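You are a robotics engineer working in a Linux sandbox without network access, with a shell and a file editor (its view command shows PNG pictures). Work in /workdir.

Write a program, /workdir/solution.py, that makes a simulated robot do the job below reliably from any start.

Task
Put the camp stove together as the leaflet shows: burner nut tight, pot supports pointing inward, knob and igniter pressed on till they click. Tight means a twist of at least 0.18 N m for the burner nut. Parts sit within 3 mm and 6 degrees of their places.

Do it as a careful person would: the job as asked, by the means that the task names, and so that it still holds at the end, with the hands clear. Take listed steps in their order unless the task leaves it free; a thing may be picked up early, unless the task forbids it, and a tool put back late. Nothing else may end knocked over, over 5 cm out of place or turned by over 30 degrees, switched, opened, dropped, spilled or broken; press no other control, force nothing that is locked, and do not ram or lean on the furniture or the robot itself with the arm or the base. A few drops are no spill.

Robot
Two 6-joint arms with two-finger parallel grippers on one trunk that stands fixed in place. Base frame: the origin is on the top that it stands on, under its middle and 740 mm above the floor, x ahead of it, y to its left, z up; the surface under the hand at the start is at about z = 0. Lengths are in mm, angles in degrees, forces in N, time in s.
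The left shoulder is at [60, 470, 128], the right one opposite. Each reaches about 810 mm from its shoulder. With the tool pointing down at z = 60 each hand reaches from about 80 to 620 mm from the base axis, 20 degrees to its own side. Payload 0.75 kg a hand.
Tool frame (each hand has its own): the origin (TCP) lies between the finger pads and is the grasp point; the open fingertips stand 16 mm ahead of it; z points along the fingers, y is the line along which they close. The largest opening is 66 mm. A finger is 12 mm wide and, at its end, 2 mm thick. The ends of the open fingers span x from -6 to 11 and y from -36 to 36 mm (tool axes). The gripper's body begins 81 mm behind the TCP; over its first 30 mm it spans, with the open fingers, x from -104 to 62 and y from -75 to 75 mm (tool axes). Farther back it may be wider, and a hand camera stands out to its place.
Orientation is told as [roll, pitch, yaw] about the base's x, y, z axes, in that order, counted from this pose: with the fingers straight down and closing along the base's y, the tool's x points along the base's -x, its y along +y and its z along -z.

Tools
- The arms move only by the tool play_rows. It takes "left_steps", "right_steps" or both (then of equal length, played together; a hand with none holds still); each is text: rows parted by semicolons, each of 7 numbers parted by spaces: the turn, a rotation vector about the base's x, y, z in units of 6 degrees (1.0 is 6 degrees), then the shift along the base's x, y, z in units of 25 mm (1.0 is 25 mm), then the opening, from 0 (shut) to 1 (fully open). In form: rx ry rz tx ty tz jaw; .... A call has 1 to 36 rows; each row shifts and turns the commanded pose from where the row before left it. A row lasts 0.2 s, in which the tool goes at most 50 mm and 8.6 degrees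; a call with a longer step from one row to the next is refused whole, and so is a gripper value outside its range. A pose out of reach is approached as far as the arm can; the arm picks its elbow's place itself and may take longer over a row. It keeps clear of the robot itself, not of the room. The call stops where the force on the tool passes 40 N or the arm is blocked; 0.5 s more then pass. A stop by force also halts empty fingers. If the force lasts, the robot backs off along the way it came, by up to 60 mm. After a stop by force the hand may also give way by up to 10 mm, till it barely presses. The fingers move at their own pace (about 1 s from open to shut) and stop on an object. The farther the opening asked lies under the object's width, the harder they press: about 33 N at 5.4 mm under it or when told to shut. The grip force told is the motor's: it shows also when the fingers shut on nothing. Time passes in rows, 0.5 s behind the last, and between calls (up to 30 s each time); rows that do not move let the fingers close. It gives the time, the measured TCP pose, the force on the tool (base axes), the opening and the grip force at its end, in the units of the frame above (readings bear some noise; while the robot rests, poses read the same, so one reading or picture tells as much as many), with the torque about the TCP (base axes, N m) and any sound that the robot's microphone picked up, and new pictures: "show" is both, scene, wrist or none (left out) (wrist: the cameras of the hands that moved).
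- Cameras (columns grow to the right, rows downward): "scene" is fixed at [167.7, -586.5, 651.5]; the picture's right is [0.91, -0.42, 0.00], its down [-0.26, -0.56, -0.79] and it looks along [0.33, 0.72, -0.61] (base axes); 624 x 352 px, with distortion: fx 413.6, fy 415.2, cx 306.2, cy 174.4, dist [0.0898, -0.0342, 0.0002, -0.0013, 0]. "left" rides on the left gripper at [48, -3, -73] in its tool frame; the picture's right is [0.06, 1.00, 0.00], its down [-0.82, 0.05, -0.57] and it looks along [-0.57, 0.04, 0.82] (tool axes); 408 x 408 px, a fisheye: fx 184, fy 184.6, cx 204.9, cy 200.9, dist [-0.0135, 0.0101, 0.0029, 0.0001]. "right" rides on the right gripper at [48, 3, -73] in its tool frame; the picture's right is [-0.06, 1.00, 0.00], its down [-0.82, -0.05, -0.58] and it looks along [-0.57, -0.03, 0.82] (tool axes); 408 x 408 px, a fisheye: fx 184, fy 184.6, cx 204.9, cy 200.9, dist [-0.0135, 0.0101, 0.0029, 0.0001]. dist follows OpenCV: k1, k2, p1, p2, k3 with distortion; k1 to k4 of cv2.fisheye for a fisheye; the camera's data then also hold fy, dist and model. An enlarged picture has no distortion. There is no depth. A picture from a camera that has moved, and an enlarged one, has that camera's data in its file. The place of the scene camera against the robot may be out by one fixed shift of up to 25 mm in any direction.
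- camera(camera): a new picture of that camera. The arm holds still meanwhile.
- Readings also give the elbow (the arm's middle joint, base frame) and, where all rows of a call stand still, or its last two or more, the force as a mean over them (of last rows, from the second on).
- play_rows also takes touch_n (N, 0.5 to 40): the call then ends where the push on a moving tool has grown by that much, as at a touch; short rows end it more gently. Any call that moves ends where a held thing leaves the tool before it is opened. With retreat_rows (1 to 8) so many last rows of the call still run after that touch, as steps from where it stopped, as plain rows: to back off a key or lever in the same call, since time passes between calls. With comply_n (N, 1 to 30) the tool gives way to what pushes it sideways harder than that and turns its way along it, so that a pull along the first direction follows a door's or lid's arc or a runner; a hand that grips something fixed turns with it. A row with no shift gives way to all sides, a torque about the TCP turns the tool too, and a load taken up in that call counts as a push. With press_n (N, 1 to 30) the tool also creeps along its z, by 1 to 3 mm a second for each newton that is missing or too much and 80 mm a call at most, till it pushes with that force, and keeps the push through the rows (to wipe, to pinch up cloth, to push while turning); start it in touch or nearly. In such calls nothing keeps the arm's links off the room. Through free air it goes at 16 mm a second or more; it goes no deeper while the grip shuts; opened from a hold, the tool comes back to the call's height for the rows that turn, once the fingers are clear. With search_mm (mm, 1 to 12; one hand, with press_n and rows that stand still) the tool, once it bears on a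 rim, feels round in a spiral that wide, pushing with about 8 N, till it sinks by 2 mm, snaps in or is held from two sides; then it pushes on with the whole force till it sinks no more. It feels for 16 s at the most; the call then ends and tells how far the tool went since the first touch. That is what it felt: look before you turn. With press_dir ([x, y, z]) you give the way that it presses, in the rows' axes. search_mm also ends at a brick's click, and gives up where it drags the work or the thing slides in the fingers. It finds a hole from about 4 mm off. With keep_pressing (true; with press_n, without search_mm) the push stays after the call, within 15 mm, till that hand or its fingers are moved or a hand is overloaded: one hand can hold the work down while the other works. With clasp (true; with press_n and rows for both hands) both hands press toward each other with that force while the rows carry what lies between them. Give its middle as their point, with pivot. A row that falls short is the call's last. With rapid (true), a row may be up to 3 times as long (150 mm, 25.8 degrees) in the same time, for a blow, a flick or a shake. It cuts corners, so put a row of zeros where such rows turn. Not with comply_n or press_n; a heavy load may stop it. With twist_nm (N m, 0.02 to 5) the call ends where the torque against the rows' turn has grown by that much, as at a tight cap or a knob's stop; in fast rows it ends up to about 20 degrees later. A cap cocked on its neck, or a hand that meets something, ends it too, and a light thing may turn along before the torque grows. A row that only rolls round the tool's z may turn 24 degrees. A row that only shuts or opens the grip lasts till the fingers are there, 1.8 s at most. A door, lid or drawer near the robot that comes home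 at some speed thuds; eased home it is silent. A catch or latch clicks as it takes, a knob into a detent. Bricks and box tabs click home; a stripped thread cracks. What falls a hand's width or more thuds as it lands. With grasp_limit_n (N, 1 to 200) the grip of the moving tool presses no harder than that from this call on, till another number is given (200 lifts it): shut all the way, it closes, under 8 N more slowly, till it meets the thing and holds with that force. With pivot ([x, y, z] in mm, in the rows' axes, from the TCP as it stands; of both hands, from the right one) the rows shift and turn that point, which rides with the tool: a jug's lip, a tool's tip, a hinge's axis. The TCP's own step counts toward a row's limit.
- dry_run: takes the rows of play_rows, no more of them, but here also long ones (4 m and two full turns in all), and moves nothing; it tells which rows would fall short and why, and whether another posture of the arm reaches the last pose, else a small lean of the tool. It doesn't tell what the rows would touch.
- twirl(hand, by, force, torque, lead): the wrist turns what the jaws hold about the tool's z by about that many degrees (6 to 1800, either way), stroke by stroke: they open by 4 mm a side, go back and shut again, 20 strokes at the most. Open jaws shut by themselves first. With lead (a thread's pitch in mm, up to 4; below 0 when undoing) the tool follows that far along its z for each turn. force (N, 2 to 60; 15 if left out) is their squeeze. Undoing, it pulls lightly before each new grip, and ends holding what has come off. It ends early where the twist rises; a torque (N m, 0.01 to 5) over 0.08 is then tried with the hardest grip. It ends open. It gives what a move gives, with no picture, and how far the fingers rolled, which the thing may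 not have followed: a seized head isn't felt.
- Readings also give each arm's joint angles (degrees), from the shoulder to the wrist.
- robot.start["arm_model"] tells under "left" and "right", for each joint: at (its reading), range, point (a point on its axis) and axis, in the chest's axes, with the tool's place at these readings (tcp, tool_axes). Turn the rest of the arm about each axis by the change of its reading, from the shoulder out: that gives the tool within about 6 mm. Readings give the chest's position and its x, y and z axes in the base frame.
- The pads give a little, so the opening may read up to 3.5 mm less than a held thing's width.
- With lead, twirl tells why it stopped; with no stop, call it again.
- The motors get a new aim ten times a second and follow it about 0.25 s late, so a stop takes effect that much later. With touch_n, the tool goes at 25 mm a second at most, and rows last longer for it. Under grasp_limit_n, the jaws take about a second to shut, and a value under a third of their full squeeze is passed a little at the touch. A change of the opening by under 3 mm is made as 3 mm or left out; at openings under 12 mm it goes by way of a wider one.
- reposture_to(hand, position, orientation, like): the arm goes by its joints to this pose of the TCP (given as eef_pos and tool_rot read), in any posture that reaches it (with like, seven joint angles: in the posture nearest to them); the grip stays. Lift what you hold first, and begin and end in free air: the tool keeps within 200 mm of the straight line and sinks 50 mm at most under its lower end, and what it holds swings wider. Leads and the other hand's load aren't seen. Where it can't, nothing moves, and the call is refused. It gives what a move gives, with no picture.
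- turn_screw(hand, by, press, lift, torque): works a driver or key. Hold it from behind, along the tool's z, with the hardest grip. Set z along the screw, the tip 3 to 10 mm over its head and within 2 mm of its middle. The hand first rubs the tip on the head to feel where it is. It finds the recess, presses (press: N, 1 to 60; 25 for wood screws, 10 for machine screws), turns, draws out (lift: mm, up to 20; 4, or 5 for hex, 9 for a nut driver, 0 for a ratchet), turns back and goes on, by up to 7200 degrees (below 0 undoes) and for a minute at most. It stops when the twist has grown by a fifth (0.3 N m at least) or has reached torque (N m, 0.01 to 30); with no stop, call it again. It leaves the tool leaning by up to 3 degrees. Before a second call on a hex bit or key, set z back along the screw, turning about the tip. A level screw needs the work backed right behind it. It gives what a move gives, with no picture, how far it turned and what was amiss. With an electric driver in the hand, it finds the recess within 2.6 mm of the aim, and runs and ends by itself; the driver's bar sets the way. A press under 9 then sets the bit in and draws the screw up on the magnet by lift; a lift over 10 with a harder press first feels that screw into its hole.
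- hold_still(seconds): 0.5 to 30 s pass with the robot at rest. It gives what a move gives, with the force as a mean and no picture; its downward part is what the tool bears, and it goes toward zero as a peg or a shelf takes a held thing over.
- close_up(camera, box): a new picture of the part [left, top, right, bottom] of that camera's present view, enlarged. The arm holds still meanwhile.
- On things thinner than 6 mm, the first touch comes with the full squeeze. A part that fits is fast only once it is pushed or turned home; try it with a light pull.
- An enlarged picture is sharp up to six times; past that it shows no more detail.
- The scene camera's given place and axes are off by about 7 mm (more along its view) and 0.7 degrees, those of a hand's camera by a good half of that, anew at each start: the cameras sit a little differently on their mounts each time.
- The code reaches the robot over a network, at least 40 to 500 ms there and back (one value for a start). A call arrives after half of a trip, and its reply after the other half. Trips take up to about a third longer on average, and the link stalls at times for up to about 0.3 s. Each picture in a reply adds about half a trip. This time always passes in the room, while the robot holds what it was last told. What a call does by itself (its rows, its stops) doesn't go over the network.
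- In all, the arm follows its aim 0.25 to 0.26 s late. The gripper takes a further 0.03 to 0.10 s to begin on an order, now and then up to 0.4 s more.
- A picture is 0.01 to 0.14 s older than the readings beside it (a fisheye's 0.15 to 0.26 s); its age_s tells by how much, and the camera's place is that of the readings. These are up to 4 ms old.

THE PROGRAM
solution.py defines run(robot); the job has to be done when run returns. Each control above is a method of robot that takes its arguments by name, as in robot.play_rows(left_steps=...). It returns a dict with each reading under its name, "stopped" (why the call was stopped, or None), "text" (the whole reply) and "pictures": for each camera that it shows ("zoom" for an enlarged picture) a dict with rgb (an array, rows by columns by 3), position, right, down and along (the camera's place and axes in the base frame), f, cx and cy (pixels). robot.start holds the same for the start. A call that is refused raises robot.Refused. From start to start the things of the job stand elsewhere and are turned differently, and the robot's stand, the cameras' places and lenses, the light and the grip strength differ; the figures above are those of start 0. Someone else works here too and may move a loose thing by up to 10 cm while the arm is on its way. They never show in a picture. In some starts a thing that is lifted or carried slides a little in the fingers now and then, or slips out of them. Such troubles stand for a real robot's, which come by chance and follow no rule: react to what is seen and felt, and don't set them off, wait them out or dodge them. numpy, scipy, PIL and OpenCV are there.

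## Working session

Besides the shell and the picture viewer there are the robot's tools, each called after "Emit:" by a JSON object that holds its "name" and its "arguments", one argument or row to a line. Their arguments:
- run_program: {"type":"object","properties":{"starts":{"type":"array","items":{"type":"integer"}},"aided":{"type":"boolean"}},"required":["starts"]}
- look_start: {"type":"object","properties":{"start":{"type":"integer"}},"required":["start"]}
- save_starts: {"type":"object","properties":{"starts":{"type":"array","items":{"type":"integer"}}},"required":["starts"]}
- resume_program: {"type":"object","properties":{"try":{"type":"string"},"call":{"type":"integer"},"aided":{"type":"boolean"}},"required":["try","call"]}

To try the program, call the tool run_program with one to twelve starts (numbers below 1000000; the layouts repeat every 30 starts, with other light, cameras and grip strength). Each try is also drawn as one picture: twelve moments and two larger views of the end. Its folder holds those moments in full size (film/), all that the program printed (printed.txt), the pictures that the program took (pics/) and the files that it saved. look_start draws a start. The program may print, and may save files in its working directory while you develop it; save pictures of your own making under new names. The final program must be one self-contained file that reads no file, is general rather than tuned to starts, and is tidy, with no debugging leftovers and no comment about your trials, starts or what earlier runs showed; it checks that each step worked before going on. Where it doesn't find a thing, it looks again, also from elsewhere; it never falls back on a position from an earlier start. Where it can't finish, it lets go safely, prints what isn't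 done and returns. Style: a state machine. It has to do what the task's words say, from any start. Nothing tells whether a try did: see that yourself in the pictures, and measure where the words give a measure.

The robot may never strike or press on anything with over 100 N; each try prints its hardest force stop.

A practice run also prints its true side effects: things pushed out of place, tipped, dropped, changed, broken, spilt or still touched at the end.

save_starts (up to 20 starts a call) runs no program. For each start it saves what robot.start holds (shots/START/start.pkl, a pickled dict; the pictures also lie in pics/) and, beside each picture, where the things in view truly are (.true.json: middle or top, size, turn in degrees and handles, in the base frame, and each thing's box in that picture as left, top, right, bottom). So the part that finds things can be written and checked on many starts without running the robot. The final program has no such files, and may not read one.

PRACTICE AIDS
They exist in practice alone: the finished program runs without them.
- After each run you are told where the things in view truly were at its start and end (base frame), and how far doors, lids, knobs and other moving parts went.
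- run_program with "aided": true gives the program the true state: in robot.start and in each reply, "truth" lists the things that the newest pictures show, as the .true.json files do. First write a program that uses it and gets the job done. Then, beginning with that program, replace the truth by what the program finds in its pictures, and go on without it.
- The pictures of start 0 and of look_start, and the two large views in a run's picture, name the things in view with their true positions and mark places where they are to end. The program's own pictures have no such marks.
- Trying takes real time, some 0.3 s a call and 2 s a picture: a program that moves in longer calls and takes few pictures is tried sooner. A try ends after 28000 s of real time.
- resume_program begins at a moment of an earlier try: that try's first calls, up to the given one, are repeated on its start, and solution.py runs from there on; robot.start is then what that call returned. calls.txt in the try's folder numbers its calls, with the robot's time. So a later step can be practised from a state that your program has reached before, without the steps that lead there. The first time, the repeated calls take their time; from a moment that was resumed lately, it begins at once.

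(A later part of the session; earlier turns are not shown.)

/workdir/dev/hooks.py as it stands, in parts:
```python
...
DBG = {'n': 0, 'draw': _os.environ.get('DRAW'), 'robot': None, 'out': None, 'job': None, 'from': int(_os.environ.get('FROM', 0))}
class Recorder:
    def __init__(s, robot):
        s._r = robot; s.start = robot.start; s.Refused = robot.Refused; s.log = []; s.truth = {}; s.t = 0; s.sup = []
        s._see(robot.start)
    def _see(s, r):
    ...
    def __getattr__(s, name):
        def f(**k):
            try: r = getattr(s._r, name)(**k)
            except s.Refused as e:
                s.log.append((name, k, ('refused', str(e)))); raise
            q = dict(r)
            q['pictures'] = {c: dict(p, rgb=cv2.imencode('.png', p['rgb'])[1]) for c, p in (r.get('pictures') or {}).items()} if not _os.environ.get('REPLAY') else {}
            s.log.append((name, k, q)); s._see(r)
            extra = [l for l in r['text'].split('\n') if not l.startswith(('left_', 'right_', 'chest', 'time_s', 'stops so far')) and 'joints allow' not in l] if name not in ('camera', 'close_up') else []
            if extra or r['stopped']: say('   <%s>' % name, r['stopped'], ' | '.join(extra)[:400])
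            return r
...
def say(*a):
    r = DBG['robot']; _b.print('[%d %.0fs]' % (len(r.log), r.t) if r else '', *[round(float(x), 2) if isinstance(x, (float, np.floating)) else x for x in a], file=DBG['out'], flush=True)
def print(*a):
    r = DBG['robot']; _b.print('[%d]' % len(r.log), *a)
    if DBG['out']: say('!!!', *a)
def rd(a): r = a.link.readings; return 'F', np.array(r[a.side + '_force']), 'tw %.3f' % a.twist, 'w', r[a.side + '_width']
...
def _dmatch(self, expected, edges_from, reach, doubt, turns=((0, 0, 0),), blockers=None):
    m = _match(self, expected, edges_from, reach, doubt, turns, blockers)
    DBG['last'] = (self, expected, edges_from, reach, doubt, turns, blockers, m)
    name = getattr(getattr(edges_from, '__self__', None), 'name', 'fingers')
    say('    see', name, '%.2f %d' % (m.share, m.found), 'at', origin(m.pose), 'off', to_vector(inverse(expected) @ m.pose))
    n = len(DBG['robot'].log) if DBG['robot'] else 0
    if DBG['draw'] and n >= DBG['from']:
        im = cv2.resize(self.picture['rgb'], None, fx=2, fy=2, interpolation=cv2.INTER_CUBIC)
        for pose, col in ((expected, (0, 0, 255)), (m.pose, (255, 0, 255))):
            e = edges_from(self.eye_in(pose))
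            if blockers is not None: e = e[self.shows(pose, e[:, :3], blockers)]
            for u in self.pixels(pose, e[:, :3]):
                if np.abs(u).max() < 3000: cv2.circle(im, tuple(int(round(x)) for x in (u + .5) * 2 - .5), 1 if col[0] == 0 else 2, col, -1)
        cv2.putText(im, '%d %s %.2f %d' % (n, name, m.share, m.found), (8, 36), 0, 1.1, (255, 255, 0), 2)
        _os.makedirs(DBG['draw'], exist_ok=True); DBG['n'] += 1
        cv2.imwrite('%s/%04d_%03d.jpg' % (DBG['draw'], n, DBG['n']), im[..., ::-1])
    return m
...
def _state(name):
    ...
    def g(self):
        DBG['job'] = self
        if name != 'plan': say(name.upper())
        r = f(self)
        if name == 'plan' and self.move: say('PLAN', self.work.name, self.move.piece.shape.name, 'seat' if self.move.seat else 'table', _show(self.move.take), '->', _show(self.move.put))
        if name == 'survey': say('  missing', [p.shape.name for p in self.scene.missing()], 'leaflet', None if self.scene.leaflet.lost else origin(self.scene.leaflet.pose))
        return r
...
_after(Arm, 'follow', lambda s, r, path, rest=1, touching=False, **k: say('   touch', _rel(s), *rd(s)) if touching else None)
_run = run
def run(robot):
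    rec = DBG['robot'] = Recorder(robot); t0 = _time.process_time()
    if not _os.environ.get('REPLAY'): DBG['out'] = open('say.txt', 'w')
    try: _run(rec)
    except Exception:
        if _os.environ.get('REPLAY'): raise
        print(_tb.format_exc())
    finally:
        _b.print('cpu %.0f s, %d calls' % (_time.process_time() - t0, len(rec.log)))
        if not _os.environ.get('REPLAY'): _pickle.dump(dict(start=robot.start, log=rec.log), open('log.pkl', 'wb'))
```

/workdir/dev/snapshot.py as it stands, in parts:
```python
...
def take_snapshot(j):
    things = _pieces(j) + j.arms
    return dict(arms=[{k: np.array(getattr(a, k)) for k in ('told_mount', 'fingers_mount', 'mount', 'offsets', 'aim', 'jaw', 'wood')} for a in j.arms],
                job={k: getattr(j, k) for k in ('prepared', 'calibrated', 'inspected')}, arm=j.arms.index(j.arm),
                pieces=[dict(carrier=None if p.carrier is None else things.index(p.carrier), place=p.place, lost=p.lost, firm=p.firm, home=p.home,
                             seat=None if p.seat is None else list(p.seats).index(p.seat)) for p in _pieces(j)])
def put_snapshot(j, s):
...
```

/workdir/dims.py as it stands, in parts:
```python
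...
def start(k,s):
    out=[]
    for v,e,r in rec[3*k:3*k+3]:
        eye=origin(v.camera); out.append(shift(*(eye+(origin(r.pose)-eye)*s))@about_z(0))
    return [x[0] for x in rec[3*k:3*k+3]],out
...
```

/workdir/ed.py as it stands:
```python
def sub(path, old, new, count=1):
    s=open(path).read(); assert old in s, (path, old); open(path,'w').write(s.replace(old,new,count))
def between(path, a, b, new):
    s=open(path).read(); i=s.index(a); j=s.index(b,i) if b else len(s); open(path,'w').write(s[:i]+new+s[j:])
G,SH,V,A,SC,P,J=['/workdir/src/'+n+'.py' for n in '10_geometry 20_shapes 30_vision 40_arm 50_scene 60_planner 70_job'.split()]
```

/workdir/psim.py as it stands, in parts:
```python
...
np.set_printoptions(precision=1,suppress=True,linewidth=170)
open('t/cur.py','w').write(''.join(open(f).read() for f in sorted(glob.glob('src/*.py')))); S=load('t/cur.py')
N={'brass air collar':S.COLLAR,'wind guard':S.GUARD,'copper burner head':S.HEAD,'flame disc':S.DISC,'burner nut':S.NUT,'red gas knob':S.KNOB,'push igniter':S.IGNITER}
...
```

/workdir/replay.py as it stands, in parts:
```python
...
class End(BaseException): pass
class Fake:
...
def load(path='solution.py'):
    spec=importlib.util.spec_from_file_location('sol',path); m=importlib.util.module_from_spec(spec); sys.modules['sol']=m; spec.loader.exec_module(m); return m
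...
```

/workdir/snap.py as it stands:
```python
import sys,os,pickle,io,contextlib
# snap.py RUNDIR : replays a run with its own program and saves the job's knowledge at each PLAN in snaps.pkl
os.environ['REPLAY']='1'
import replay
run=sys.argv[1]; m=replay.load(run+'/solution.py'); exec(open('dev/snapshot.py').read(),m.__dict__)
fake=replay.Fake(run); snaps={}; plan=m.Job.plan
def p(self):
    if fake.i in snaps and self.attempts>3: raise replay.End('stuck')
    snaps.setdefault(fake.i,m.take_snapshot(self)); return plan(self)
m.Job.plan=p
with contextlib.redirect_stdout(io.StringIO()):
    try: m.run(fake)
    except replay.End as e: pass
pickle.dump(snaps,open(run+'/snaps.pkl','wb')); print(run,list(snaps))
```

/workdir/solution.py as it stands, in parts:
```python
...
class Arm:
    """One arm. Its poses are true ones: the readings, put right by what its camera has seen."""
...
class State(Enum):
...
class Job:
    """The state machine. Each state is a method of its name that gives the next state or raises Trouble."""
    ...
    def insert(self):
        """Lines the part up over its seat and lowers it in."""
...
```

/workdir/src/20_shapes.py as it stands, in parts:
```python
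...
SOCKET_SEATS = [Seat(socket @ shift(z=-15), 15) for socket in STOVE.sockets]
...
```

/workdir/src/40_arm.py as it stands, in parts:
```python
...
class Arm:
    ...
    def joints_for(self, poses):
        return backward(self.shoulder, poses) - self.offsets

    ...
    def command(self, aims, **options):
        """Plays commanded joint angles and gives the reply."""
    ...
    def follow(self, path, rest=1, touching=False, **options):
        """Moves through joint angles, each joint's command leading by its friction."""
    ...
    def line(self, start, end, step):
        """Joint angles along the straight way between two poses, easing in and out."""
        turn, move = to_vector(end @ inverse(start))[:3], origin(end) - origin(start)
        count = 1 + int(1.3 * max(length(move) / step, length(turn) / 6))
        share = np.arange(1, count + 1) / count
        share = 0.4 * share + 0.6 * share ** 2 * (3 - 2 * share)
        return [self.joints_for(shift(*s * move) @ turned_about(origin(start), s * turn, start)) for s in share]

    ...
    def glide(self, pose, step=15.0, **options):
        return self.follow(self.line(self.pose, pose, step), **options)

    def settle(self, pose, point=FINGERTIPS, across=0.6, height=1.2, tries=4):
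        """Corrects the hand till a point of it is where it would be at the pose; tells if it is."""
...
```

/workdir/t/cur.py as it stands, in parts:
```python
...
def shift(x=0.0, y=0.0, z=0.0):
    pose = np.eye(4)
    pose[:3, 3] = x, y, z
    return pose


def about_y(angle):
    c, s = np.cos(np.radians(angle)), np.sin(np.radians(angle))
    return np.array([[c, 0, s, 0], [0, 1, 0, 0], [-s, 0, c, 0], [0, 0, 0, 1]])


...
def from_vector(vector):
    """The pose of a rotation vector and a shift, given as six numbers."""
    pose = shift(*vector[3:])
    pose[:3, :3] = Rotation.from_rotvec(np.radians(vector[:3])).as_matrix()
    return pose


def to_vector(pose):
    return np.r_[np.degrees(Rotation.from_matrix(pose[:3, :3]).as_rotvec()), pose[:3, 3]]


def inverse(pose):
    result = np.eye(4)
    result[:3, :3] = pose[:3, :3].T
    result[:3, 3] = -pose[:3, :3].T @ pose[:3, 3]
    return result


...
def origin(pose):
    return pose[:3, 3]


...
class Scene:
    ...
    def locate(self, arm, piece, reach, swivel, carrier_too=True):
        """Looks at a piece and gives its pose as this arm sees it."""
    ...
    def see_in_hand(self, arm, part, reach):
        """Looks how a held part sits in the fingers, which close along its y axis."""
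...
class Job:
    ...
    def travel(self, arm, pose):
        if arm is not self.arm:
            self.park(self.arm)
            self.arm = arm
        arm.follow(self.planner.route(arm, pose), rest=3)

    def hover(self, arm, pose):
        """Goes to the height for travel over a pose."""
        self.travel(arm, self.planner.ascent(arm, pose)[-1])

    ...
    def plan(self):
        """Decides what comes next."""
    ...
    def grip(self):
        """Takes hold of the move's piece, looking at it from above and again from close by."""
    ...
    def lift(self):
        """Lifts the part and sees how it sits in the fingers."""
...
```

```bash
cd /workdir && sed -n '1,3p;345,349p' runs/013_start2/calls.txt | cut -c1-120; wc -l runs/013_start2/calls.txt
cat > build.py <<'E'
import sys,glob,os,pickle,base64,zlib,numpy as np
# build.py final | [SNAP=run:call] build.py dev [extra files]
parts=[open(f).read() for f in sorted(glob.glob('src/*.py'))]
if sys.argv[1]=='dev':
    snap='None'
    if os.environ.get('SNAP'):
        run,call=os.environ['SNAP'].split(':'); d=pickle.load(open('runs/%s/log.pkl'%run,'rb')); start=dict(d['start']); start.pop('truth',None)
        start['pictures']={c:dict(p,rgb=np.zeros((9,9,3),np.uint8)) for c,p in start['pictures'].items()}
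        s=pickle.load(open('runs/%s/snaps.pkl'%run,'rb'))[int(call)]
        snap=repr(base64.b64encode(zlib.compress(pickle.dumps((start,s,int(call))))).decode())
    parts+=['\n\nSNAP = %s\n'%snap,open('dev/snapshot.py').read()]+[open(f).read() for f in sys.argv[2:]]+[open('dev/hooks.py').read()]
open('solution.py','w').write(''.join(parts).rstrip()+'\n')
compile(open('solution.py').read(),'solution.py','exec')
E
python3 - <<'E'
from ed import *
H='/workdir/dev/hooks.py'
sub(H,"""s._r = robot; s.start = robot.start; s.Refused = robot.Refused; s.log = []; s.truth = {}; s.t = 0; s.sup = []
""","""s._r = robot; s.start = robot.start; s.Refused = robot.Refused; s.log = []; s.truth = {}; s.t = 0; s.snaps = {}; s.base = 0
        if SNAP:
            import base64, zlib
            first, s.snap, s.base = _pickle.loads(zlib.decompress(base64.b64decode(SNAP)))
            s.start = {**first, **robot.start, 'pictures': first['pictures'], 'arm_model': first['arm_model'], 'chest position': first['chest position']}
""")
sub(H,"(len(r.log), r.t)","(r.base + len(r.log), r.t)")
sub(H,"_b.print('[%d]' % len(r.log), *a)","_b.print('[%d]' % (r.base + len(r.log)), *a)")
sub(H,"n = len(DBG['robot'].log) if","n = DBG['robot'].base + len(DBG['robot'].log) if")
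sub(H,"""        if name != 'plan': say(name.upper())
""","""        if name != 'plan': say(name.upper())
        else: DBG['robot'].snaps.setdefault(DBG['robot'].base + len(DBG['robot'].log), take_snapshot(self))
        if name == 'plan' and globals().get('STOP') and STOP(self): say('STOPPED by dev'); return State.DONE
""")
sub(H,"""_run = run
""","""_run = run
def _resume(rec):
    job = DBG['job'] = Job(rec); put_snapshot(job, rec.snap); job.prepare = job.plan
    if globals().get('experiment'): experiment(job)
    else: job.run()
if SNAP: _run = _resume
""")
sub(H,"""_pickle.dump(dict(start=robot.start, log=rec.log), open('log.pkl', 'wb'))""","""
            _pickle.dump(dict(start=rec.start, log=rec.log, base=rec.base), open('log.pkl', 'wb')); _pickle.dump(rec.snaps, open('snaps.pkl', 'wb'))""")
E
tail -22 dev/hooks.py
```

```text
1 3.1 s play_rows
2 7.0 s play_rows
3 7.3 s close_up
345 693.7 s play_rows
346 694.2 s close_up
347 694.9 s close_up
348 699.4 s play_rows
349 699.7 s close_up
671 runs/013_start2/calls.txt
_after(Arm, 'set_jaw', lambda s, r, w: say('   jaw', w, *rd(s)) if w == 0 else None)
_after(Arm, 'press', lambda s, r, pose, point, force, **k: say('   press', force, _rel(s), *rd(s)))
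_after(Arm, 'feel_in', lambda s, r, *a: say('   felt', _rel(s), *rd(s)))
_after(Arm, 'roll', lambda s, r, angle, *a, **k: say('   roll %.0f at %.1f' % (angle, s.joints[5]), _rel(s), *rd(s)) if s.jaw == 0 else None)
_after(Arm, 'follow', lambda s, r, path, rest=1, touching=False, **k: say('   touch', _rel(s), *rd(s)) if touching else None)
_run = run
def _resume(rec):
    job = DBG['job'] = Job(rec); put_snapshot(job, rec.snap); job.prepare = job.plan
    if globals().get('experiment'): experiment(job)
    else: job.run()
if SNAP: _run = _resume
def run(robot):
    rec = DBG['robot'] = Recorder(robot); t0 = _time.process_time()
    if not _os.environ.get('REPLAY'): DBG['out'] = open('say.txt', 'w')
    try: _run(rec)
    except Exception:
        if _os.environ.get('REPLAY'): raise
        print(_tb.format_exc())
    finally:
        _b.print('cpu %.0f s, %d calls' % (_time.process_time() - t0, len(rec.log)))
        if not _os.environ.get('REPLAY'): 
            _pickle.dump(dict(start=rec.start, log=rec.log, base=rec.base), open('log.pkl', 'wb')); _pickle.dump(rec.snaps, open('snaps.pkl', 'wb'))
```

```bash
cd /workdir && cat > dev/x1.py <<'E'


def experiment(job):
    scene = job.scene
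    assert job.plan() is State.GRIP
    job.grip(); job.lift()
    arm, part = job.arm, job.move.piece
    seats = [job.move.seat] + [s for s in SOCKET_SEATS if s is not job.move.seat]
    trials = [(0, 6, 9, 1, 0, 0, 2.0), (0, 6, 9, -1, 0, 0, 2.0), (0, 6, 9, 1, 1.5, 1.0, 2.0), (0, 6, 9, 1, -1.5, -1.0, 2.0),
              (1, 6, 9, 1, 0, 0, 2.0), (1, 6, 9, -1, 0, 0, 2.0), (1, 6, 9, 1, 1.5, 1.0, 2.0), (1, 6, 9, 1, -1.5, -1.0, 2.0),
              (2, 6, 9, 1, 0, 0, 2.0), (2, 6, 9, -1, 0, 0, 2.0), (2, 8, 13, 1, 1.5, 1.0, 2.0), (2, 8, 13, 1, -1.5, -1.0, 2.0)]
    for index, alpha, beta, sy, ex, ey, force in trials:
        seat = seats[index]
        say('TRIAL', index, alpha, beta, sy, ex, ey, force)
        scene.see_in_hand(arm, part, 3)
        job.hover(arm, scene.stove.pose @ seat.pose @ shift(z=19) @ inverse(part.place))
        scene.locate(arm, scene.stove, 8, swivel=6)
        true = scene.stove.pose @ seat.pose @ shift(z=15)
        mouth = true @ shift(ex, ey, 0)
        corner = shift(7, 2.5 * sy, 0)
        point = part.place @ corner
        def tool(x, y, z, share=1.0):
            return mouth @ shift(7.35 + x, sy * (2.8 + y), z) @ from_vector([-sy * beta * share, 0, 0, 0, 0, 0]) @ about_y(alpha * share) @ inverse(point)
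        def tell(what):
            v = to_vector(inverse(true @ shift(7.35, sy * 2.8, 0)) @ arm.pose @ point)
            say('  ', what, v, *rd(arm))
        job.travel(arm, tool(-3.5, -2.3, 9))
        tell('over')
        arm.settle(tool(-3.5, -2.3, 7), point, across=0.8, height=3, tries=2)
        tell('settled')
        arm.glide(tool(-3.5, -2.3, -3), step=2.5, rest=2, touching=True)
        tell('touched')
        push = true[:3, :3] @ (0.7 * force, sy * force, 0)
        strain = arm.strain(arm.joints, point, push)
        start = arm.aim
        end = start + arm.joints_for(tool(0.5, 0.5, -3.5)) - arm.joints_for(tool(-3.5, -2.3, -3)) + strain
        arm.command([start + (end - start) * min(1, k / 6) for k in range(1, 9)])
        tell('slid')
        shares = np.linspace(0, 1, 10)[1:]
        arm.follow([arm.joints_for(tool(-0.35 * s, -0.3 * s, -4.5 - 3 * s, 1 - s)) + strain * (1 - s ** 2) for s in shares], rest=2, touching=True)
        tell('upright')
        if origin(inverse(true) @ part.pose)[2] < -3:
            arm.follow(arm.line(tool(-0.35, -0.3, -7.5, 0), tool(-0.35, -0.3, -16, 0), 4), rest=2, touching=True)
            tell('down')
        here = origin(inverse(true) @ part.pose)
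        up = [true @ shift(here[0] * (here[2] > -3), here[1] * (here[2] > -3), z) @ inverse(part.place) for z in np.linspace(here[2], 12, 12)]
        arm.follow([arm.joints_for(p) for p in up], rest=2, touching=True)
        tell('out')
    job.hover(arm, arm.pose)
    scene.locate(arm, scene.stove, 8, swivel=6)
E
SNAP=013_start2:347 python3 build.py dev dev/x1.py
```

```text
(no output)
```

Emit:
{"name": "resume_program", "arguments": {
  "try": "013_start2",
  "call": 347,
  "aided": true
}}

```text
start 2: the program ran to its end; ended at 1004 s after 136 calls; force stops 0; side effects: stove arm2 is still touched; picture: runs/014_start2/film.png
truly, at the start (base frame, mm): camp stove base middle [187.0, 17.0, 43.0], turned 15.0 degrees; brass air collar middle [365.0, 101.0, 9.0], turned -91.0 degrees; wind guard middle [369.0, -20.0, 7.0], turned 4.0 degrees; copper burner head middle [286.0, 281.0, 12.0], turned -141.0 degrees; flame disc middle [108.0, 177.0, 5.0], turned -1.0 degrees; pot support middle [227.0, -205.0, 43.0], turned 92.0 degrees; pot support middle [230.0, -273.0, 43.0], turned -88.0 degrees; pot support middle [292.0, -203.0, 43.0], turned 92.0 degrees; pot support middle [295.0, -271.0, 43.0], turned -88.0 degrees; burner nut middle [381.0, 161.0, 6.0], turned 7.0 degrees; red gas knob middle [432.0, 102.0, 10.0], turned -153.0 degrees; push igniter middle [525.0, -208.0, 10.0], turned -114.0 degrees; slotted wooden block middle [294.0, -237.0, 10.0], turned -88.0 degrees; leaflet middle [596.0, 72.0, 133.0], turned -85.0 degrees
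truly, at the end (base frame, mm): camp stove base middle [176.0, -3.0, 43.0], turned 21.0 degrees; brass air collar middle [168.0, 19.0, 31.0], turned -109.0 degrees; wind guard middle [168.0, 18.0, 46.0], turned 39.0 degrees; copper burner head middle [168.0, 19.0, 54.0], turned -96.0 degrees; flame disc middle [168.0, 19.0, 70.0], turned 154.0 degrees; pot support middle [227.0, -205.0, 43.0], turned 92.0 degrees; pot support middle [130.0, 37.0, 161.0], turned 155.0 degrees; pot support middle [292.0, -203.0, 43.0], turned 92.0 degrees; pot support middle [295.0, -271.0, 43.0], turned -88.0 degrees; burner nut middle [168.0, 18.0, 81.0], turned -59.0 degrees; red gas knob middle [432.0, 102.0, 10.0], turned -153.0 degrees; push igniter middle [525.0, -208.0, 10.0], turned -114.0 degrees; slotted wooden block middle [293.0, -237.0, 10.0], turned -88.0 degrees
cpu 9 s, 136 calls
```

```bash
cd /workdir && grep -v "   touch \|truth pot" runs/014_start2/say.txt | cut -c1-150
```

```text
[347 695s] PLAN LIFT pot support seat right t0 [ 232. -285.   80.] q[133.   1.  62. -48.] c0.0 -> right t0 [144. -32.  98.] q[87.  1. 75. 10.] c0.0
[347 695s] GRIP
[349 700s]     see pot support 0.86 109 at [ 232.9 -280.4    5.4] off [-0.  -0.1 -0.1 -7.8  1.3 -0.6]
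[351 703s]     see pot support 0.82 105 at [ 232.9 -280.8    5.5] off [-0.1 -0.4  0.2  0.4 -0.1 -0.5]
[352 707s]    settle True [0.7 0.2 0. ]
[353 708s]    jaw 0 F [ 0.5 -0.2  4. ] tw 0.010 w 4.2
[353 708s] LIFT
[356 714s]     see pot support 0.84 82 at [ 233.3 -281.4  118.8] off [ 0.2 -0.3  0.1  0.2 -0.  -0.3]
[356 714s] TRIAL 0 6 9 1 0 0 2.0
[357 714s]     see pot support 0.84 83 at [ 233.3 -281.3  119. ] off [-0.1  0.1  0.1 -0.  -0.   0. ]
[359 719s]     see stove base 0.87 165 at [165.8  20.    0.4] off [ 0.1 -0.1 -0.   0.4  0.3  0.4]
[360 723s]    over [-8.6  6.1 -1.1 -2.   0.2 11.4] F [0.7 0.  3. ] tw 0.030 w 4.2
[362 726s]    settle False [-1.   2.2  0.9]
[362 726s]    settled [-9.3  6.2 -0.3 -5.2 -4.1  7.9] F [-0.2 -0.5 -2.7] tw 0.015 w 4.2
[363 728s]    touched [-8.8  6.3 -0.  -4.4 -0.4 -0.7] F [ 0.7  0.3 10.9] tw 0.017 w 4.2
[364 730s]    slid [-7.5  6.1  0.6 -0.1  6.9 -3.7] F [-1.5  5.2  9. ] tw -0.069 w 5.0
[365 734s]    upright [ 0.1  0.6  0.5 -1.5 -0.1 -0.9] F [-2.  -8.   8.8] tw -0.001 w 4.2
[366 737s]    out [ 0.1 -0.4  0.2 -0.9  0.7  9.7] F [ 0.1  0.3 -4.4] tw -0.000 w 4.2
[366 737s] TRIAL 0 6 9 -1 0 0 2.0
[367 737s]     see pot support 0.88 87 at [144.4 -32.9  50.3] off [ 0.1  2.2 -0.3 -2.4  0.   1.5]
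[369 741s]     see stove base 0.88 162 at [165.8  19.8   0.2] off [ 0.1 -0.1  0.  -0.1 -0.1  0.2]
[370 744s]    over [ 9.2  5.6  0.7 -1.5  3.2  6.5] F [0.  0.7 2.6] tw 0.016 w 4.2
[372 747s]    settle False [-0.6  1.8  0.5]
[372 747s]    settled [ 8.8  6.2  0.5 -4.9  1.1  7.5] F [-0.2  1.1 -2.1] tw -0.007 w 4.2
[373 750s]    touched [ 8.7  6.5  0.8 -5.5  0.6 -0.1] F [0.2 1.4 8.4] tw 0.025 w 4.2
[374 752s]    slid [ 7.1  5.2 -0.7  2.9 -7.3 -4. ] F [ 3.7  4.3 10.1] tw 0.062 w 5.0
[375 755s]    upright [-0.2  0.5 -0.3 -1.1 -0.7 -0.9] F [-2.2 -8.6 10.1] tw -0.002 w 4.2
[376 759s]    out [ 0.  -0.2 -0.2 -1.7 -0.2 10.4] F [-0.5 -0.6 -4.4] tw 0.015 w 4.2
[376 759s] TRIAL 0 6 9 1 1.5 1.0 2.0
[377 759s]     see pot support 0.86 87 at [143.6 -32.4  51.3] off [ 0.5  1.6  0.  -2.   0.5  1.5]
[379 762s]     see stove base 0.87 148 at [166.   19.9   0.3] off [ 0.1 -0.1 -0.   0.2 -0.1  0.3]
[380 766s]    over [-8.9  5.3 -0.4  0.2  0.3  6.1] F [-0.1  0.   2.6] tw 0.009 w 4.2
[381 768s]    settle True [-0.2 -0.3 -2.1]
[381 768s]    settled [-9.1  5.7 -0.8 -1.7 -1.3  4.9] F [ 2.3  4.8 -0.3] tw 0.051 w 4.2
[382 770s]    touched [-9.   5.9 -0.5 -1.4 -0.6 -4.3] F [1.4 1.6 8.6] tw -0.010 w 4.2
[383 772s]    slid [-8.   6.1  0.7  0.9  1.1 -4.8] F [-2.1  9.7  7.7] tw -0.045 w 4.2
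[384 776s]    upright [ 0.1 -0.1  0.6  2.4  1.1 -9.1] F [-2.3 -7.4 -1.8] tw 0.037 w 4.2
[385 777s]    down [  0.    0.1   0.1   1.4   0.2 -13.6] F [ 0.  -2.   7.1] tw -0.008 w 4.2
[386 781s]    out [-0.  -0.6  0.  -0.1 -0.7  6.2] F [ 0.2  1.7 -4.1] tw 0.025 w 4.2
[386 781s] TRIAL 0 6 9 1 -1.5 -1.0 2.0
[387 781s]     see pot support 0.83 83 at [141.5 -37.4  48.3] off [ 0.4 -0.4 -0.3  2.1  0.5  2.7]
[389 784s]     see stove base 0.87 141 at [165.8  19.6   0.2] off [ 0.1 -0.  -0.  -0.3 -0.1  0.2]
[390 788s]    over [-9.4  6.6 -0.6 -3.6 -4.2 13.8] F [-0.2  0.7  2.9] tw 0.008 w 4.2
[391 790s]    settle True [-0.1 -0.3 -1.3]
[391 790s]    settled [-9.2  5.8 -0.5 -4.6 -3.3  5.7] F [-2.3 -5.2  0.7] tw -0.053 w 4.2
[392 792s]    touched [-8.8  6.7 -0.6 -8.4 -1.   2. ] F [ 1.3  1.1 12. ] tw 0.036 w 4.2
[393 794s]    slid [-7.3  6.7  0.7 -4.4  7.3 -0.9] F [-2.   7.1 12.2] tw -0.034 w 5.0
[394 798s]    upright [-0.1  1.4  0.1 -6.3  0.4  1.7] F [-1.7 -8.2 10.9] tw 0.020 w 4.2
[395 801s]    out [ 0.2  0.5  0.2 -8.7  0.6 13.3] F [-0.3 -2.  -3.1] tw -0.043 w 4.2
[395 801s] TRIAL 1 6 9 1 0 0 2.0
[396 801s]     see pot support 0.70 70 at [146.8 -25.6  52.5] off [-0.6  1.3  0.5 -2.7 -0.7 -0.3]
[398 810s]     see stove base 0.80 52 at [165.7  19.4  -0.1] off [ 0.1 -0.  -0.  -0.2 -0.1 -0.1]
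[399 814s]    over [-8.8  6.  -0.2 -5.4 -1.   9.4] F [ -1.9 -12.2  -3.2] tw -0.018 w 4.2
[401 817s]    settle True [ 0.2  0.4 -0.5]
[401 817s]    settled [-8.8  6.  -0.6 -3.1 -2.3  6.5] F [ -1.6 -12.3  -2.6] tw -0.002 w 4.2
[402 819s]    touched [-9.   5.7 -0.6 -3.1 -3.3  0.9] F [ 0.4 -0.9 -0.7] tw -0.023 w 4.2
[403 822s]    slid [-6.8  4.6  1.3  0.9 22.6  4.2] F [0.9 3.3 1.2] tw 0.002 w 4.2
[404 825s]    upright [  0.1   0.3   0.7  -2.4   9.2 -11.9] F [ 2.  15.4  0. ] tw -0.020 w 4.2
[405 827s]    down [  0.1   0.2   0.6  -3.2   8.9 -16.5] F [-0.1  6.6  5.1] tw -0.018 w 4.2
[406 830s]    out [-0.   0.5 -0.3 -1.7 -3.4  5.8] F [ 0.6  3.7 -4.2] tw -0.057 w 4.2
[406 830s] TRIAL 1 6 9 -1 0 0 2.0
[407 830s]     see pot support 0.74 77 at [189.9  70.5  44.2] off [ 0.4  0.6  0.1 -1.9  0.3 -1.3]
[409 834s]     see stove base 0.83 51 at [165.8  19.5   0.1] off [ 0.1  0.   0.   0.2 -0.   0.1]
[410 837s]    over [ 9.   4.8 -0.1 -2.6  0.9 18.7] F [ 0.6 -0.3  1.8] tw -0.028 w 4.2
[412 840s]    settle False [-1.   0.1 -2. ]
[412 840s]    settled [ 8.7  6.4  0.5 -3.8  3.2  5. ] F [ -4.4 -11.9  -2. ] tw 0.007 w 4.2
[413 842s]    <play_rows> None right hand out of reach, approached as far as the arm can: row 4 (row 4: joint 6 at its end (1 is at the shoulder); sho
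[413 842s]    touched [ 9.   6.4  0.6 -3.9  4.4 -0.2] F [ 4.  14.5  3.7] tw 0.008 w 4.2
[414 844s]    slid [  6.2   4.3  -1.7   7.1 -27.8   7.7] F [ -4.5 -13.   -3.3] tw 0.019 w 4.2
[415 847s]    upright [-0.1 -0.3 -0.5  0.5 -8.3 -7.9] F [ 4.1 14.   0.5] tw 0.026 w 4.2
[416 849s]    down [ -0.1  -0.4  -0.4  -0.5  -8.2 -17.6] F [3.8 7.9 5.9] tw 0.074 w 4.2
[417 853s]    out [-0.1 -0.2 -0.  -1.2 -1.1 10.1] F [ 0.7  3.3 -4.3] tw 0.041 w 4.2
[417 853s] TRIAL 1 6 9 1 1.5 1.0 2.0
[418 853s]     see pot support 0.60 60 at [189.2  75.2  50.7] off [ 0.7 -0.5 -0.3  1.8  1.3  1.3]
[420 856s]     see stove base 0.81 44 at [165.8  19.6   0.1] off [ 0.   0.2  0.  -0.   0.1  0.1]
[421 860s]    over [-8.8  6.1 -0.2 -5.2 -0.2 11.2] F [ -2.1 -11.1  -1.4] tw -0.096 w 4.2
[422 862s]    settle True [0.  0.6 0.2]
[422 862s]    settled [-8.8  6.1 -0.6 -1.5 -1.1  7.2] F [ -2.1 -10.7  -2.3] tw -0.008 w 4.2
[423 864s]    touched [-9.   5.5 -0.5 -1.2 -1.7  0.5] F [ 1.9 13.2  4.1] tw 0.026 w 4.2
[424 867s]    slid [-6.8  4.8  1.3  2.4 25.2  3. ] F [1.1 2.7 2.5] tw -0.022 w 4.2
[425 870s]    upright [  0.1   0.2   0.6  -1.9  10.5 -12.6] F [ 0.5 14.8  0.5] tw -0.043 w 4.2
[426 872s]    down [  0.2  -0.2   0.5  -0.6  10.2 -16.2] F [-1.3  7.7  8.7] tw 0.029 w 4.2
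[427 875s]    out [-0.   0.7 -0.4 -3.1 -1.9  5.7] F [ 1.2  3.1 -4. ] tw -0.008 w 4.2
[427 875s] TRIAL 1 6 9 1 -1.5 -1.0 2.0
[428 875s]     see pot support 0.80 81 at [189.6  69.1  44.1] off [-0.6  1.2  0.  -2.  -1.3 -0.9]
[430 879s]     see stove base 0.84 50 at [165.7  19.7   0.1] off [-0.   0.  -0.2 -0.   0.1  0.1]
[431 883s]    over [-9.   5.1  0.1 -5.6 -3.1 14.2] F [-2.  -6.4 -0.3] tw -0.029 w 4.2
[432 884s]    settle True [-0.6 -0.1 -0. ]
[432 884s]    settled [-8.8  6.1 -0.2 -5.4 -2.8  7. ] F [ -2.6 -14.3  -2.6] tw -0.013 w 4.2
[433 887s]    touched [-8.9  5.9 -0.4 -4.7 -3.   0. ] F [ 1.4 13.1  5.6] tw 0.029 w 4.2
[434 889s]    slid [-6.6  4.9  0.7 -0.5 20.7  4.9] F [ -2.7 -12.2  -3. ] tw -0.033 w 4.2
[435 892s]    upright [  0.2   0.5   0.3  -4.5   9.  -11.7] F [ 0.  14.2  1.3] tw -0.012 w 4.2
[436 894s]    down [  0.3  -0.    0.5  -4.2   8.7 -17.3] F [-0.8  6.7  8.4] tw -0.005 w 4.2
[437 898s]    out [ 0.   0.2 -0.5 -0.6 -2.5 11.8] F [-0.2 -0.5 -3.1] tw -0.009 w 4.2
[437 898s] TRIAL 2 6 9 1 0 0 2.0
[438 898s]     see pot support 0.78 78 at [190.3  73.4  51.2] off [ 0.   0.1 -0.  -0.1  0.  -0.2]
[441 910s]     see stove base 0.85 66 at [165.7  19.5   0.3] off [ 0.1  0.1  0.2 -0.  -0.2  0.3]
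[442 914s]    over [-9.6  5.7 -0.2 -2.3 -1.1 14. ] F [0.  0.4 2.2] tw 0.023 w 4.2
[444 917s]    settle False [ 0.7  0.7 -0.9]
[444 917s]    settled [-9.   6.  -0.6 -3.8 -3.2  6.1] F [ 0.  -7.9 -1.6] tw -0.061 w 4.2
[445 919s]    touched [-9.3  6.  -0.5 -4.  -3.7  0.6] F [-0.1 -0.2  6.4] tw -0.005 w 4.2
[446 922s]    slid [-8.4  4.4 -0.9  7.5  3.4 -2.4] F [3.3 5.5 5.1] tw 0.012 w 4.5
[447 925s]    upright [-0.2 -0.3  0.4  7.6  0.9 -5.3] F [-2.9 -6.1 -1.4] tw -0.001 w 4.2
[448 927s]    down [-1.  -0.7  0.2  7.4 -1.7 -5.9] F [ 0.1  2.4 12.5] tw -0.029 w 4.2
[449 930s]    out [-0.   0.1 -0.1 -0.1 -1.  10.8] F [-0.6 -0.9 -3.1] tw -0.007 w 4.2
[449 930s] TRIAL 2 6 9 -1 0 0 2.0
[450 930s]     see pot support 0.67 67 at [110.5  42.8  53.9] off [ 0.4  2.2 -1.2 -0.2  0.5  3.6]
[452 934s]     see stove base 0.83 53 at [165.7  19.7  -0. ] off [-0.1  0.1  0.   0.   0.3 -0. ]
[453 938s]    over [ 9.3  5.9  0.8 -4.7  3.2  6.1] F [ 2.6 15.4  0.8] tw -0.020 w 4.2
[455 941s]    settle False [-1.1 -0.3 -0.2]
[455 941s]    settled [ 9.   5.8  0.4 -2.6  3.   6.8] F [ 1.9 10.1 -0.1] tw 0.018 w 4.2
[456 943s]    touched [ 8.3  5.8  0.4 -2.8  2.1  2.7] F [ 1.6  9.1 12.1] tw -0.032 w 4.2
[457 946s]    slid [ 8.3  5.2  0.4  6.  -0.4 -0.3] F [ -1.2 -13.6  -0.4] tw -0.049 w 4.2
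[458 949s]    upright [-0.5 -0.6  0.2  6.6  1.8 -3. ] F [ 0.5 11.9  0.8] tw -0.003 w 4.2
[459 951s]    down [-1.1 -0.7 -0.   6.7 -0.  -3.8] F [ 0.1  5.3 12.2] tw -0.094 w 4.2
[460 954s]    out [-0.   0.  -0.   0.5  1.8 12.8] F [-0.1  1.9 -3.1] tw -0.010 w 4.2
[460 954s] TRIAL 2 8 13 1 1.5 1.0 2.0
[461 954s]     see pot support 0.86 86 at [113.7  41.6  49.7] off [-1.6  2.4  0.8 -4.4 -1.9 -2.5]
[463 958s]     see stove base 0.82 46 at [165.7  19.6  -0. ] off [ 0.1  0.1 -0.  -0.  -0.1 -0. ]
[464 962s]    over [-13.1   8.1  -0.4  -2.6   0.4  10. ] F [0.2 0.3 2.8] tw 0.000 w 4.2
[465 963s]    settle True [ 0.1 -0.2 -0.6]
[465 963s]    settled [-12.9   8.1  -1.3  -2.2  -1.1   6.4] F [-1.1 -7.  -0.9] tw 0.031 w 4.2
[466 966s]    touched [-13.2   7.5  -1.   -1.   -1.7  -0.9] F [-0.8  1.3  4. ] tw 0.024 w 4.2
[467 968s]    slid [-12.6   6.6  -1.7   2.6   1.7  -3.2] F [4.5 4.8 4.4] tw 0.109 w 4.5
[468 971s]    upright [-0.9 -0.9  0.6 12.4  1.  -3.7] F [-3.2 -5.4  0.9] tw 0.011 w 4.2
[469 973s]    down [-1.2 -1.2  0.2 12.5 -1.5 -3.8] F [-0.7  1.6 13.7] tw -0.039 w 4.2
[470 977s]    out [ 0.2 -0.2 -0.1  1.1 -0.6 11.5] F [ 0.3  3.6 -1.3] tw -0.020 w 4.2
[470 977s] TRIAL 2 8 13 1 -1.5 -1.0 2.0
[471 977s]     see pot support 0.55 55 at [108.4  44.2  51.5] off [-0.8 -1.4  1.6  1.2 -0.4  0.5]
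[473 980s]     see stove base 0.82 49 at [165.4  19.4  -0.2] off [-0.   0.3  0.2 -0.4 -0.1 -0.2]
[474 984s]    over [-12.8   8.1  -0.5  -5.8  -1.3  10.4] F [-0.3  0.8  1.6] tw 0.003 w 4.2
[476 987s]    settle False [-2.4 -0.2 -1.2]
[476 987s]    settled [-12.6   7.6  -0.8  -2.9  -2.2   5.8] F [-0.4 -6.8 -1.1] tw -0.007 w 4.2
[477 990s]    touched [-13.5   8.   -1.2  -4.2  -4.8  -0. ] F [-0.1  0.8  8.3] tw -0.025 w 4.2
[478 992s]    slid [-12.6   6.5  -0.9  11.4   3.   -2. ] F [2.5 4.1 6.9] tw 0.093 w 4.2
[479 995s]    upright [ 0.7 -0.4  0.6  9.9  5.5 -8.4] F [ -5.6 -12.7  -1.4] tw -0.022 w 4.2
[480 997s]    down [  0.6  -0.2   0.4   8.2   4.4 -14.4] F [-3.4 -4.2  4.5] tw -0.040 w 4.5
[481 1001s]    out [ 0.3  0.3 -0.7 -1.4 -1.2  6.5] F [ 1.1  3.1 -4. ] tw -0.008 w 4.2
[483 1004s]     see stove base 0.85 57 at [165.8  19.7   0.3] off [-0.  -0.  -0.2  0.5  0.2  0.3]
```

```bash
cd /workdir && cat > t/moves.py <<'E'
import sys,os,pickle,io,contextlib,numpy as np
os.environ['REPLAY']='1'
sys.path.insert(0,'/workdir')
import replay
run=sys.argv[1]; m=replay.load(run+'/solution.py')
fake=replay.Fake(run); out=[]; follow=m.Arm.follow; plan=m.Job.plan; seen=set()
def f(self,path,rest=1,touching=False,**k):
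    b,a=self.joints,self.aim.copy(); r=follow(self,path,rest,touching,**k)
    out.append(dict(i=fake.i,side=self.side,before=b,aim=a,path=np.array(path),after=self.joints,touching=touching,rest=rest)); return r
def p(self):
    if self.attempts>3 and fake.i>500: raise replay.End('stuck')
    return plan(self)
m.Arm.follow=f; m.Job.plan=p
with contextlib.redirect_stdout(io.StringIO()):
    try: m.run(fake)
    except replay.End as e: pass
pickle.dump(out,open(run+'/moves.pkl','wb')); print(len(out))
E
cp t/moves.py moves.py; (python3 moves.py runs/013_start2 & python3 moves.py runs/013_start6; wait)
python3 - <<'E'
import pickle,numpy as np
np.set_printoptions(precision=2,suppress=True,linewidth=200)
for run in ('013_start2','013_start6'):
    M=pickle.load(open('/workdir/runs/%s/moves.pkl'%run,'rb'))
    for side in ('left','right'):
        print(run,side)
        for j in range(6):
            rows={'small same':[], 'small rev':[], 'mid same':[], 'mid rev':[], 'big':[]}
            for d in M:
                if d['side']!=side or d['touching']: continue
                want=d['path'][-1][j]-d['before'][j]; err=(d['after'][j]-d['path'][-1][j])
                if len(d['path'])==1:
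                    if abs(want)<0.06: continue
                    same=(d['aim'][j]-d['before'][j])*np.sign(want)>0
                    rows['small same' if same else 'small rev'].append(err*np.sign(want))
                else:
                    last=d['path'][-1][j]-d['path'][-2][j]
                    if abs(last)<0.03: continue
                    same=(d['aim'][j]-d['before'][j])*np.sign(last)>0
                    rows['big' if len(d['path'])>10 else 'mid same' if same else 'mid rev'].append(err*np.sign(last))
            print('  q%d'%(j+1),' | '.join('%s n%d %.2f±%.2f'%(k,len(v),np.median(v),1.48*np.median(np.abs(v-np.median(v)))) for k,v in rows.items() if len(v)>2))
E
```

```text
248
234
013_start2 left
  q1 small rev n3 -0.06±0.08 | mid same n8 -0.06±0.13 | mid rev n23 0.09±0.26 | big n9 -0.35±0.47
  q2 small same n6 0.08±0.06 | mid same n21 0.03±0.32 | mid rev n26 0.08±0.45 | big n9 0.83±0.45
  q3 small same n5 -0.05±0.03 | mid same n22 -0.13±0.31 | mid rev n25 -0.32±0.38 | big n9 -0.60±1.15
  q4 small rev n5 -0.04±0.22 | mid same n13 -0.07±0.22 | mid rev n14 -0.14±0.44 | big n5 -0.56±0.43
  q5 small same n4 -0.10±0.02 | small rev n3 0.04±0.02 | mid same n29 -0.05±0.31 | mid rev n18 -0.07±0.31 | big n9 0.69±1.04
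  q6 small rev n5 0.00±0.20 | mid same n12 -0.07±0.36 | mid rev n19 0.10±0.45 | big n9 0.23±0.84
013_start2 right
  q1 small same n21 -0.01±0.13 | small rev n19 -0.08±0.07 | mid same n14 0.01±0.31 | mid rev n18 0.05±0.25 | big n16 0.30±0.50
  q2 small same n41 -0.05±0.19 | small rev n14 -0.17±0.16 | mid same n25 0.02±0.43 | mid rev n26 0.02±0.47 | big n15 0.46±1.93
  q3 small same n34 -0.04±0.22 | small rev n27 0.01±0.30 | mid same n24 -0.06±0.48 | mid rev n26 0.11±0.60 | big n15 -1.23±1.89
  q4 small same n18 0.04±0.12 | small rev n32 0.04±0.14 | mid same n18 -0.16±0.35 | mid rev n11 -0.25±0.45 | big n11 0.26±1.96
  q5 small same n32 -0.08±0.18 | small rev n28 0.07±0.18 | mid same n28 0.05±0.29 | mid rev n23 0.07±0.35 | big n16 -1.01±2.98
  q6 small same n26 -0.02±0.22 | small rev n27 -0.05±0.15 | mid same n16 0.14±0.32 | mid rev n17 0.09±0.51 | big n16 0.14±0.45
013_start6 left
  q1 small same n4 -0.03±0.04 | mid same n4 -0.04±0.25 | mid rev n16 -0.03±0.30 | big n11 -0.41±0.43
  q2 small same n14 -0.07±0.13 | small rev n7 -0.17±0.13 | mid same n15 0.08±0.20 | mid rev n19 0.01±0.57 | big n11 0.78±0.66
  q3 small same n14 0.08±0.24 | small rev n12 -0.14±0.42 | mid same n17 -0.03±0.38 | mid rev n18 -0.31±0.40 | big n11 -0.97±1.25
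  q4 small same n5 0.09±0.04 | small rev n18 -0.03±0.21 | mid same n11 -0.07±0.42 | mid rev n10 -0.01±0.33 | big n6 -0.03±0.73
  q5 small same n12 0.18±0.28 | small rev n11 -0.06±0.30 | mid same n20 -0.09±0.28 | mid rev n15 -0.04±0.35 | big n10 0.18±1.06
  q6 small same n10 0.14±0.19 | small rev n11 -0.11±0.11 | mid same n14 0.19±0.29 | mid rev n11 0.35±0.42 | big n10 0.07±0.60
013_start6 right
  q1 small same n30 -0.06±0.08 | small rev n13 -0.09±0.10 | mid same n12 -0.18±0.32 | mid rev n6 0.09±0.18 | big n15 0.01±0.51
  q2 small same n36 -0.03±0.19 | small rev n13 -0.12±0.17 | mid same n22 -0.15±0.30 | mid rev n19 0.14±0.21 | big n16 0.57±1.38
  q3 small same n22 0.12±0.22 | small rev n27 -0.03±0.12 | mid same n23 -0.05±0.34 | mid rev n19 0.17±0.54 | big n16 -0.96±2.27
  q4 small same n16 0.04±0.16 | small rev n23 -0.02±0.12 | mid same n9 -0.08±0.10 | mid rev n10 -0.00±0.25 | big n9 -0.23±1.77
  q5 small same n18 0.14±0.24 | small rev n35 0.17±0.30 | mid same n25 -0.01±0.28 | mid rev n17 0.24±0.63 | big n15 0.19±3.33
  q6 small same n17 -0.03±0.14 | small rev n29 -0.02±0.17 | mid same n10 -0.08±0.32 | mid rev n13 -0.03±0.25 | big n15 0.25±0.40
```

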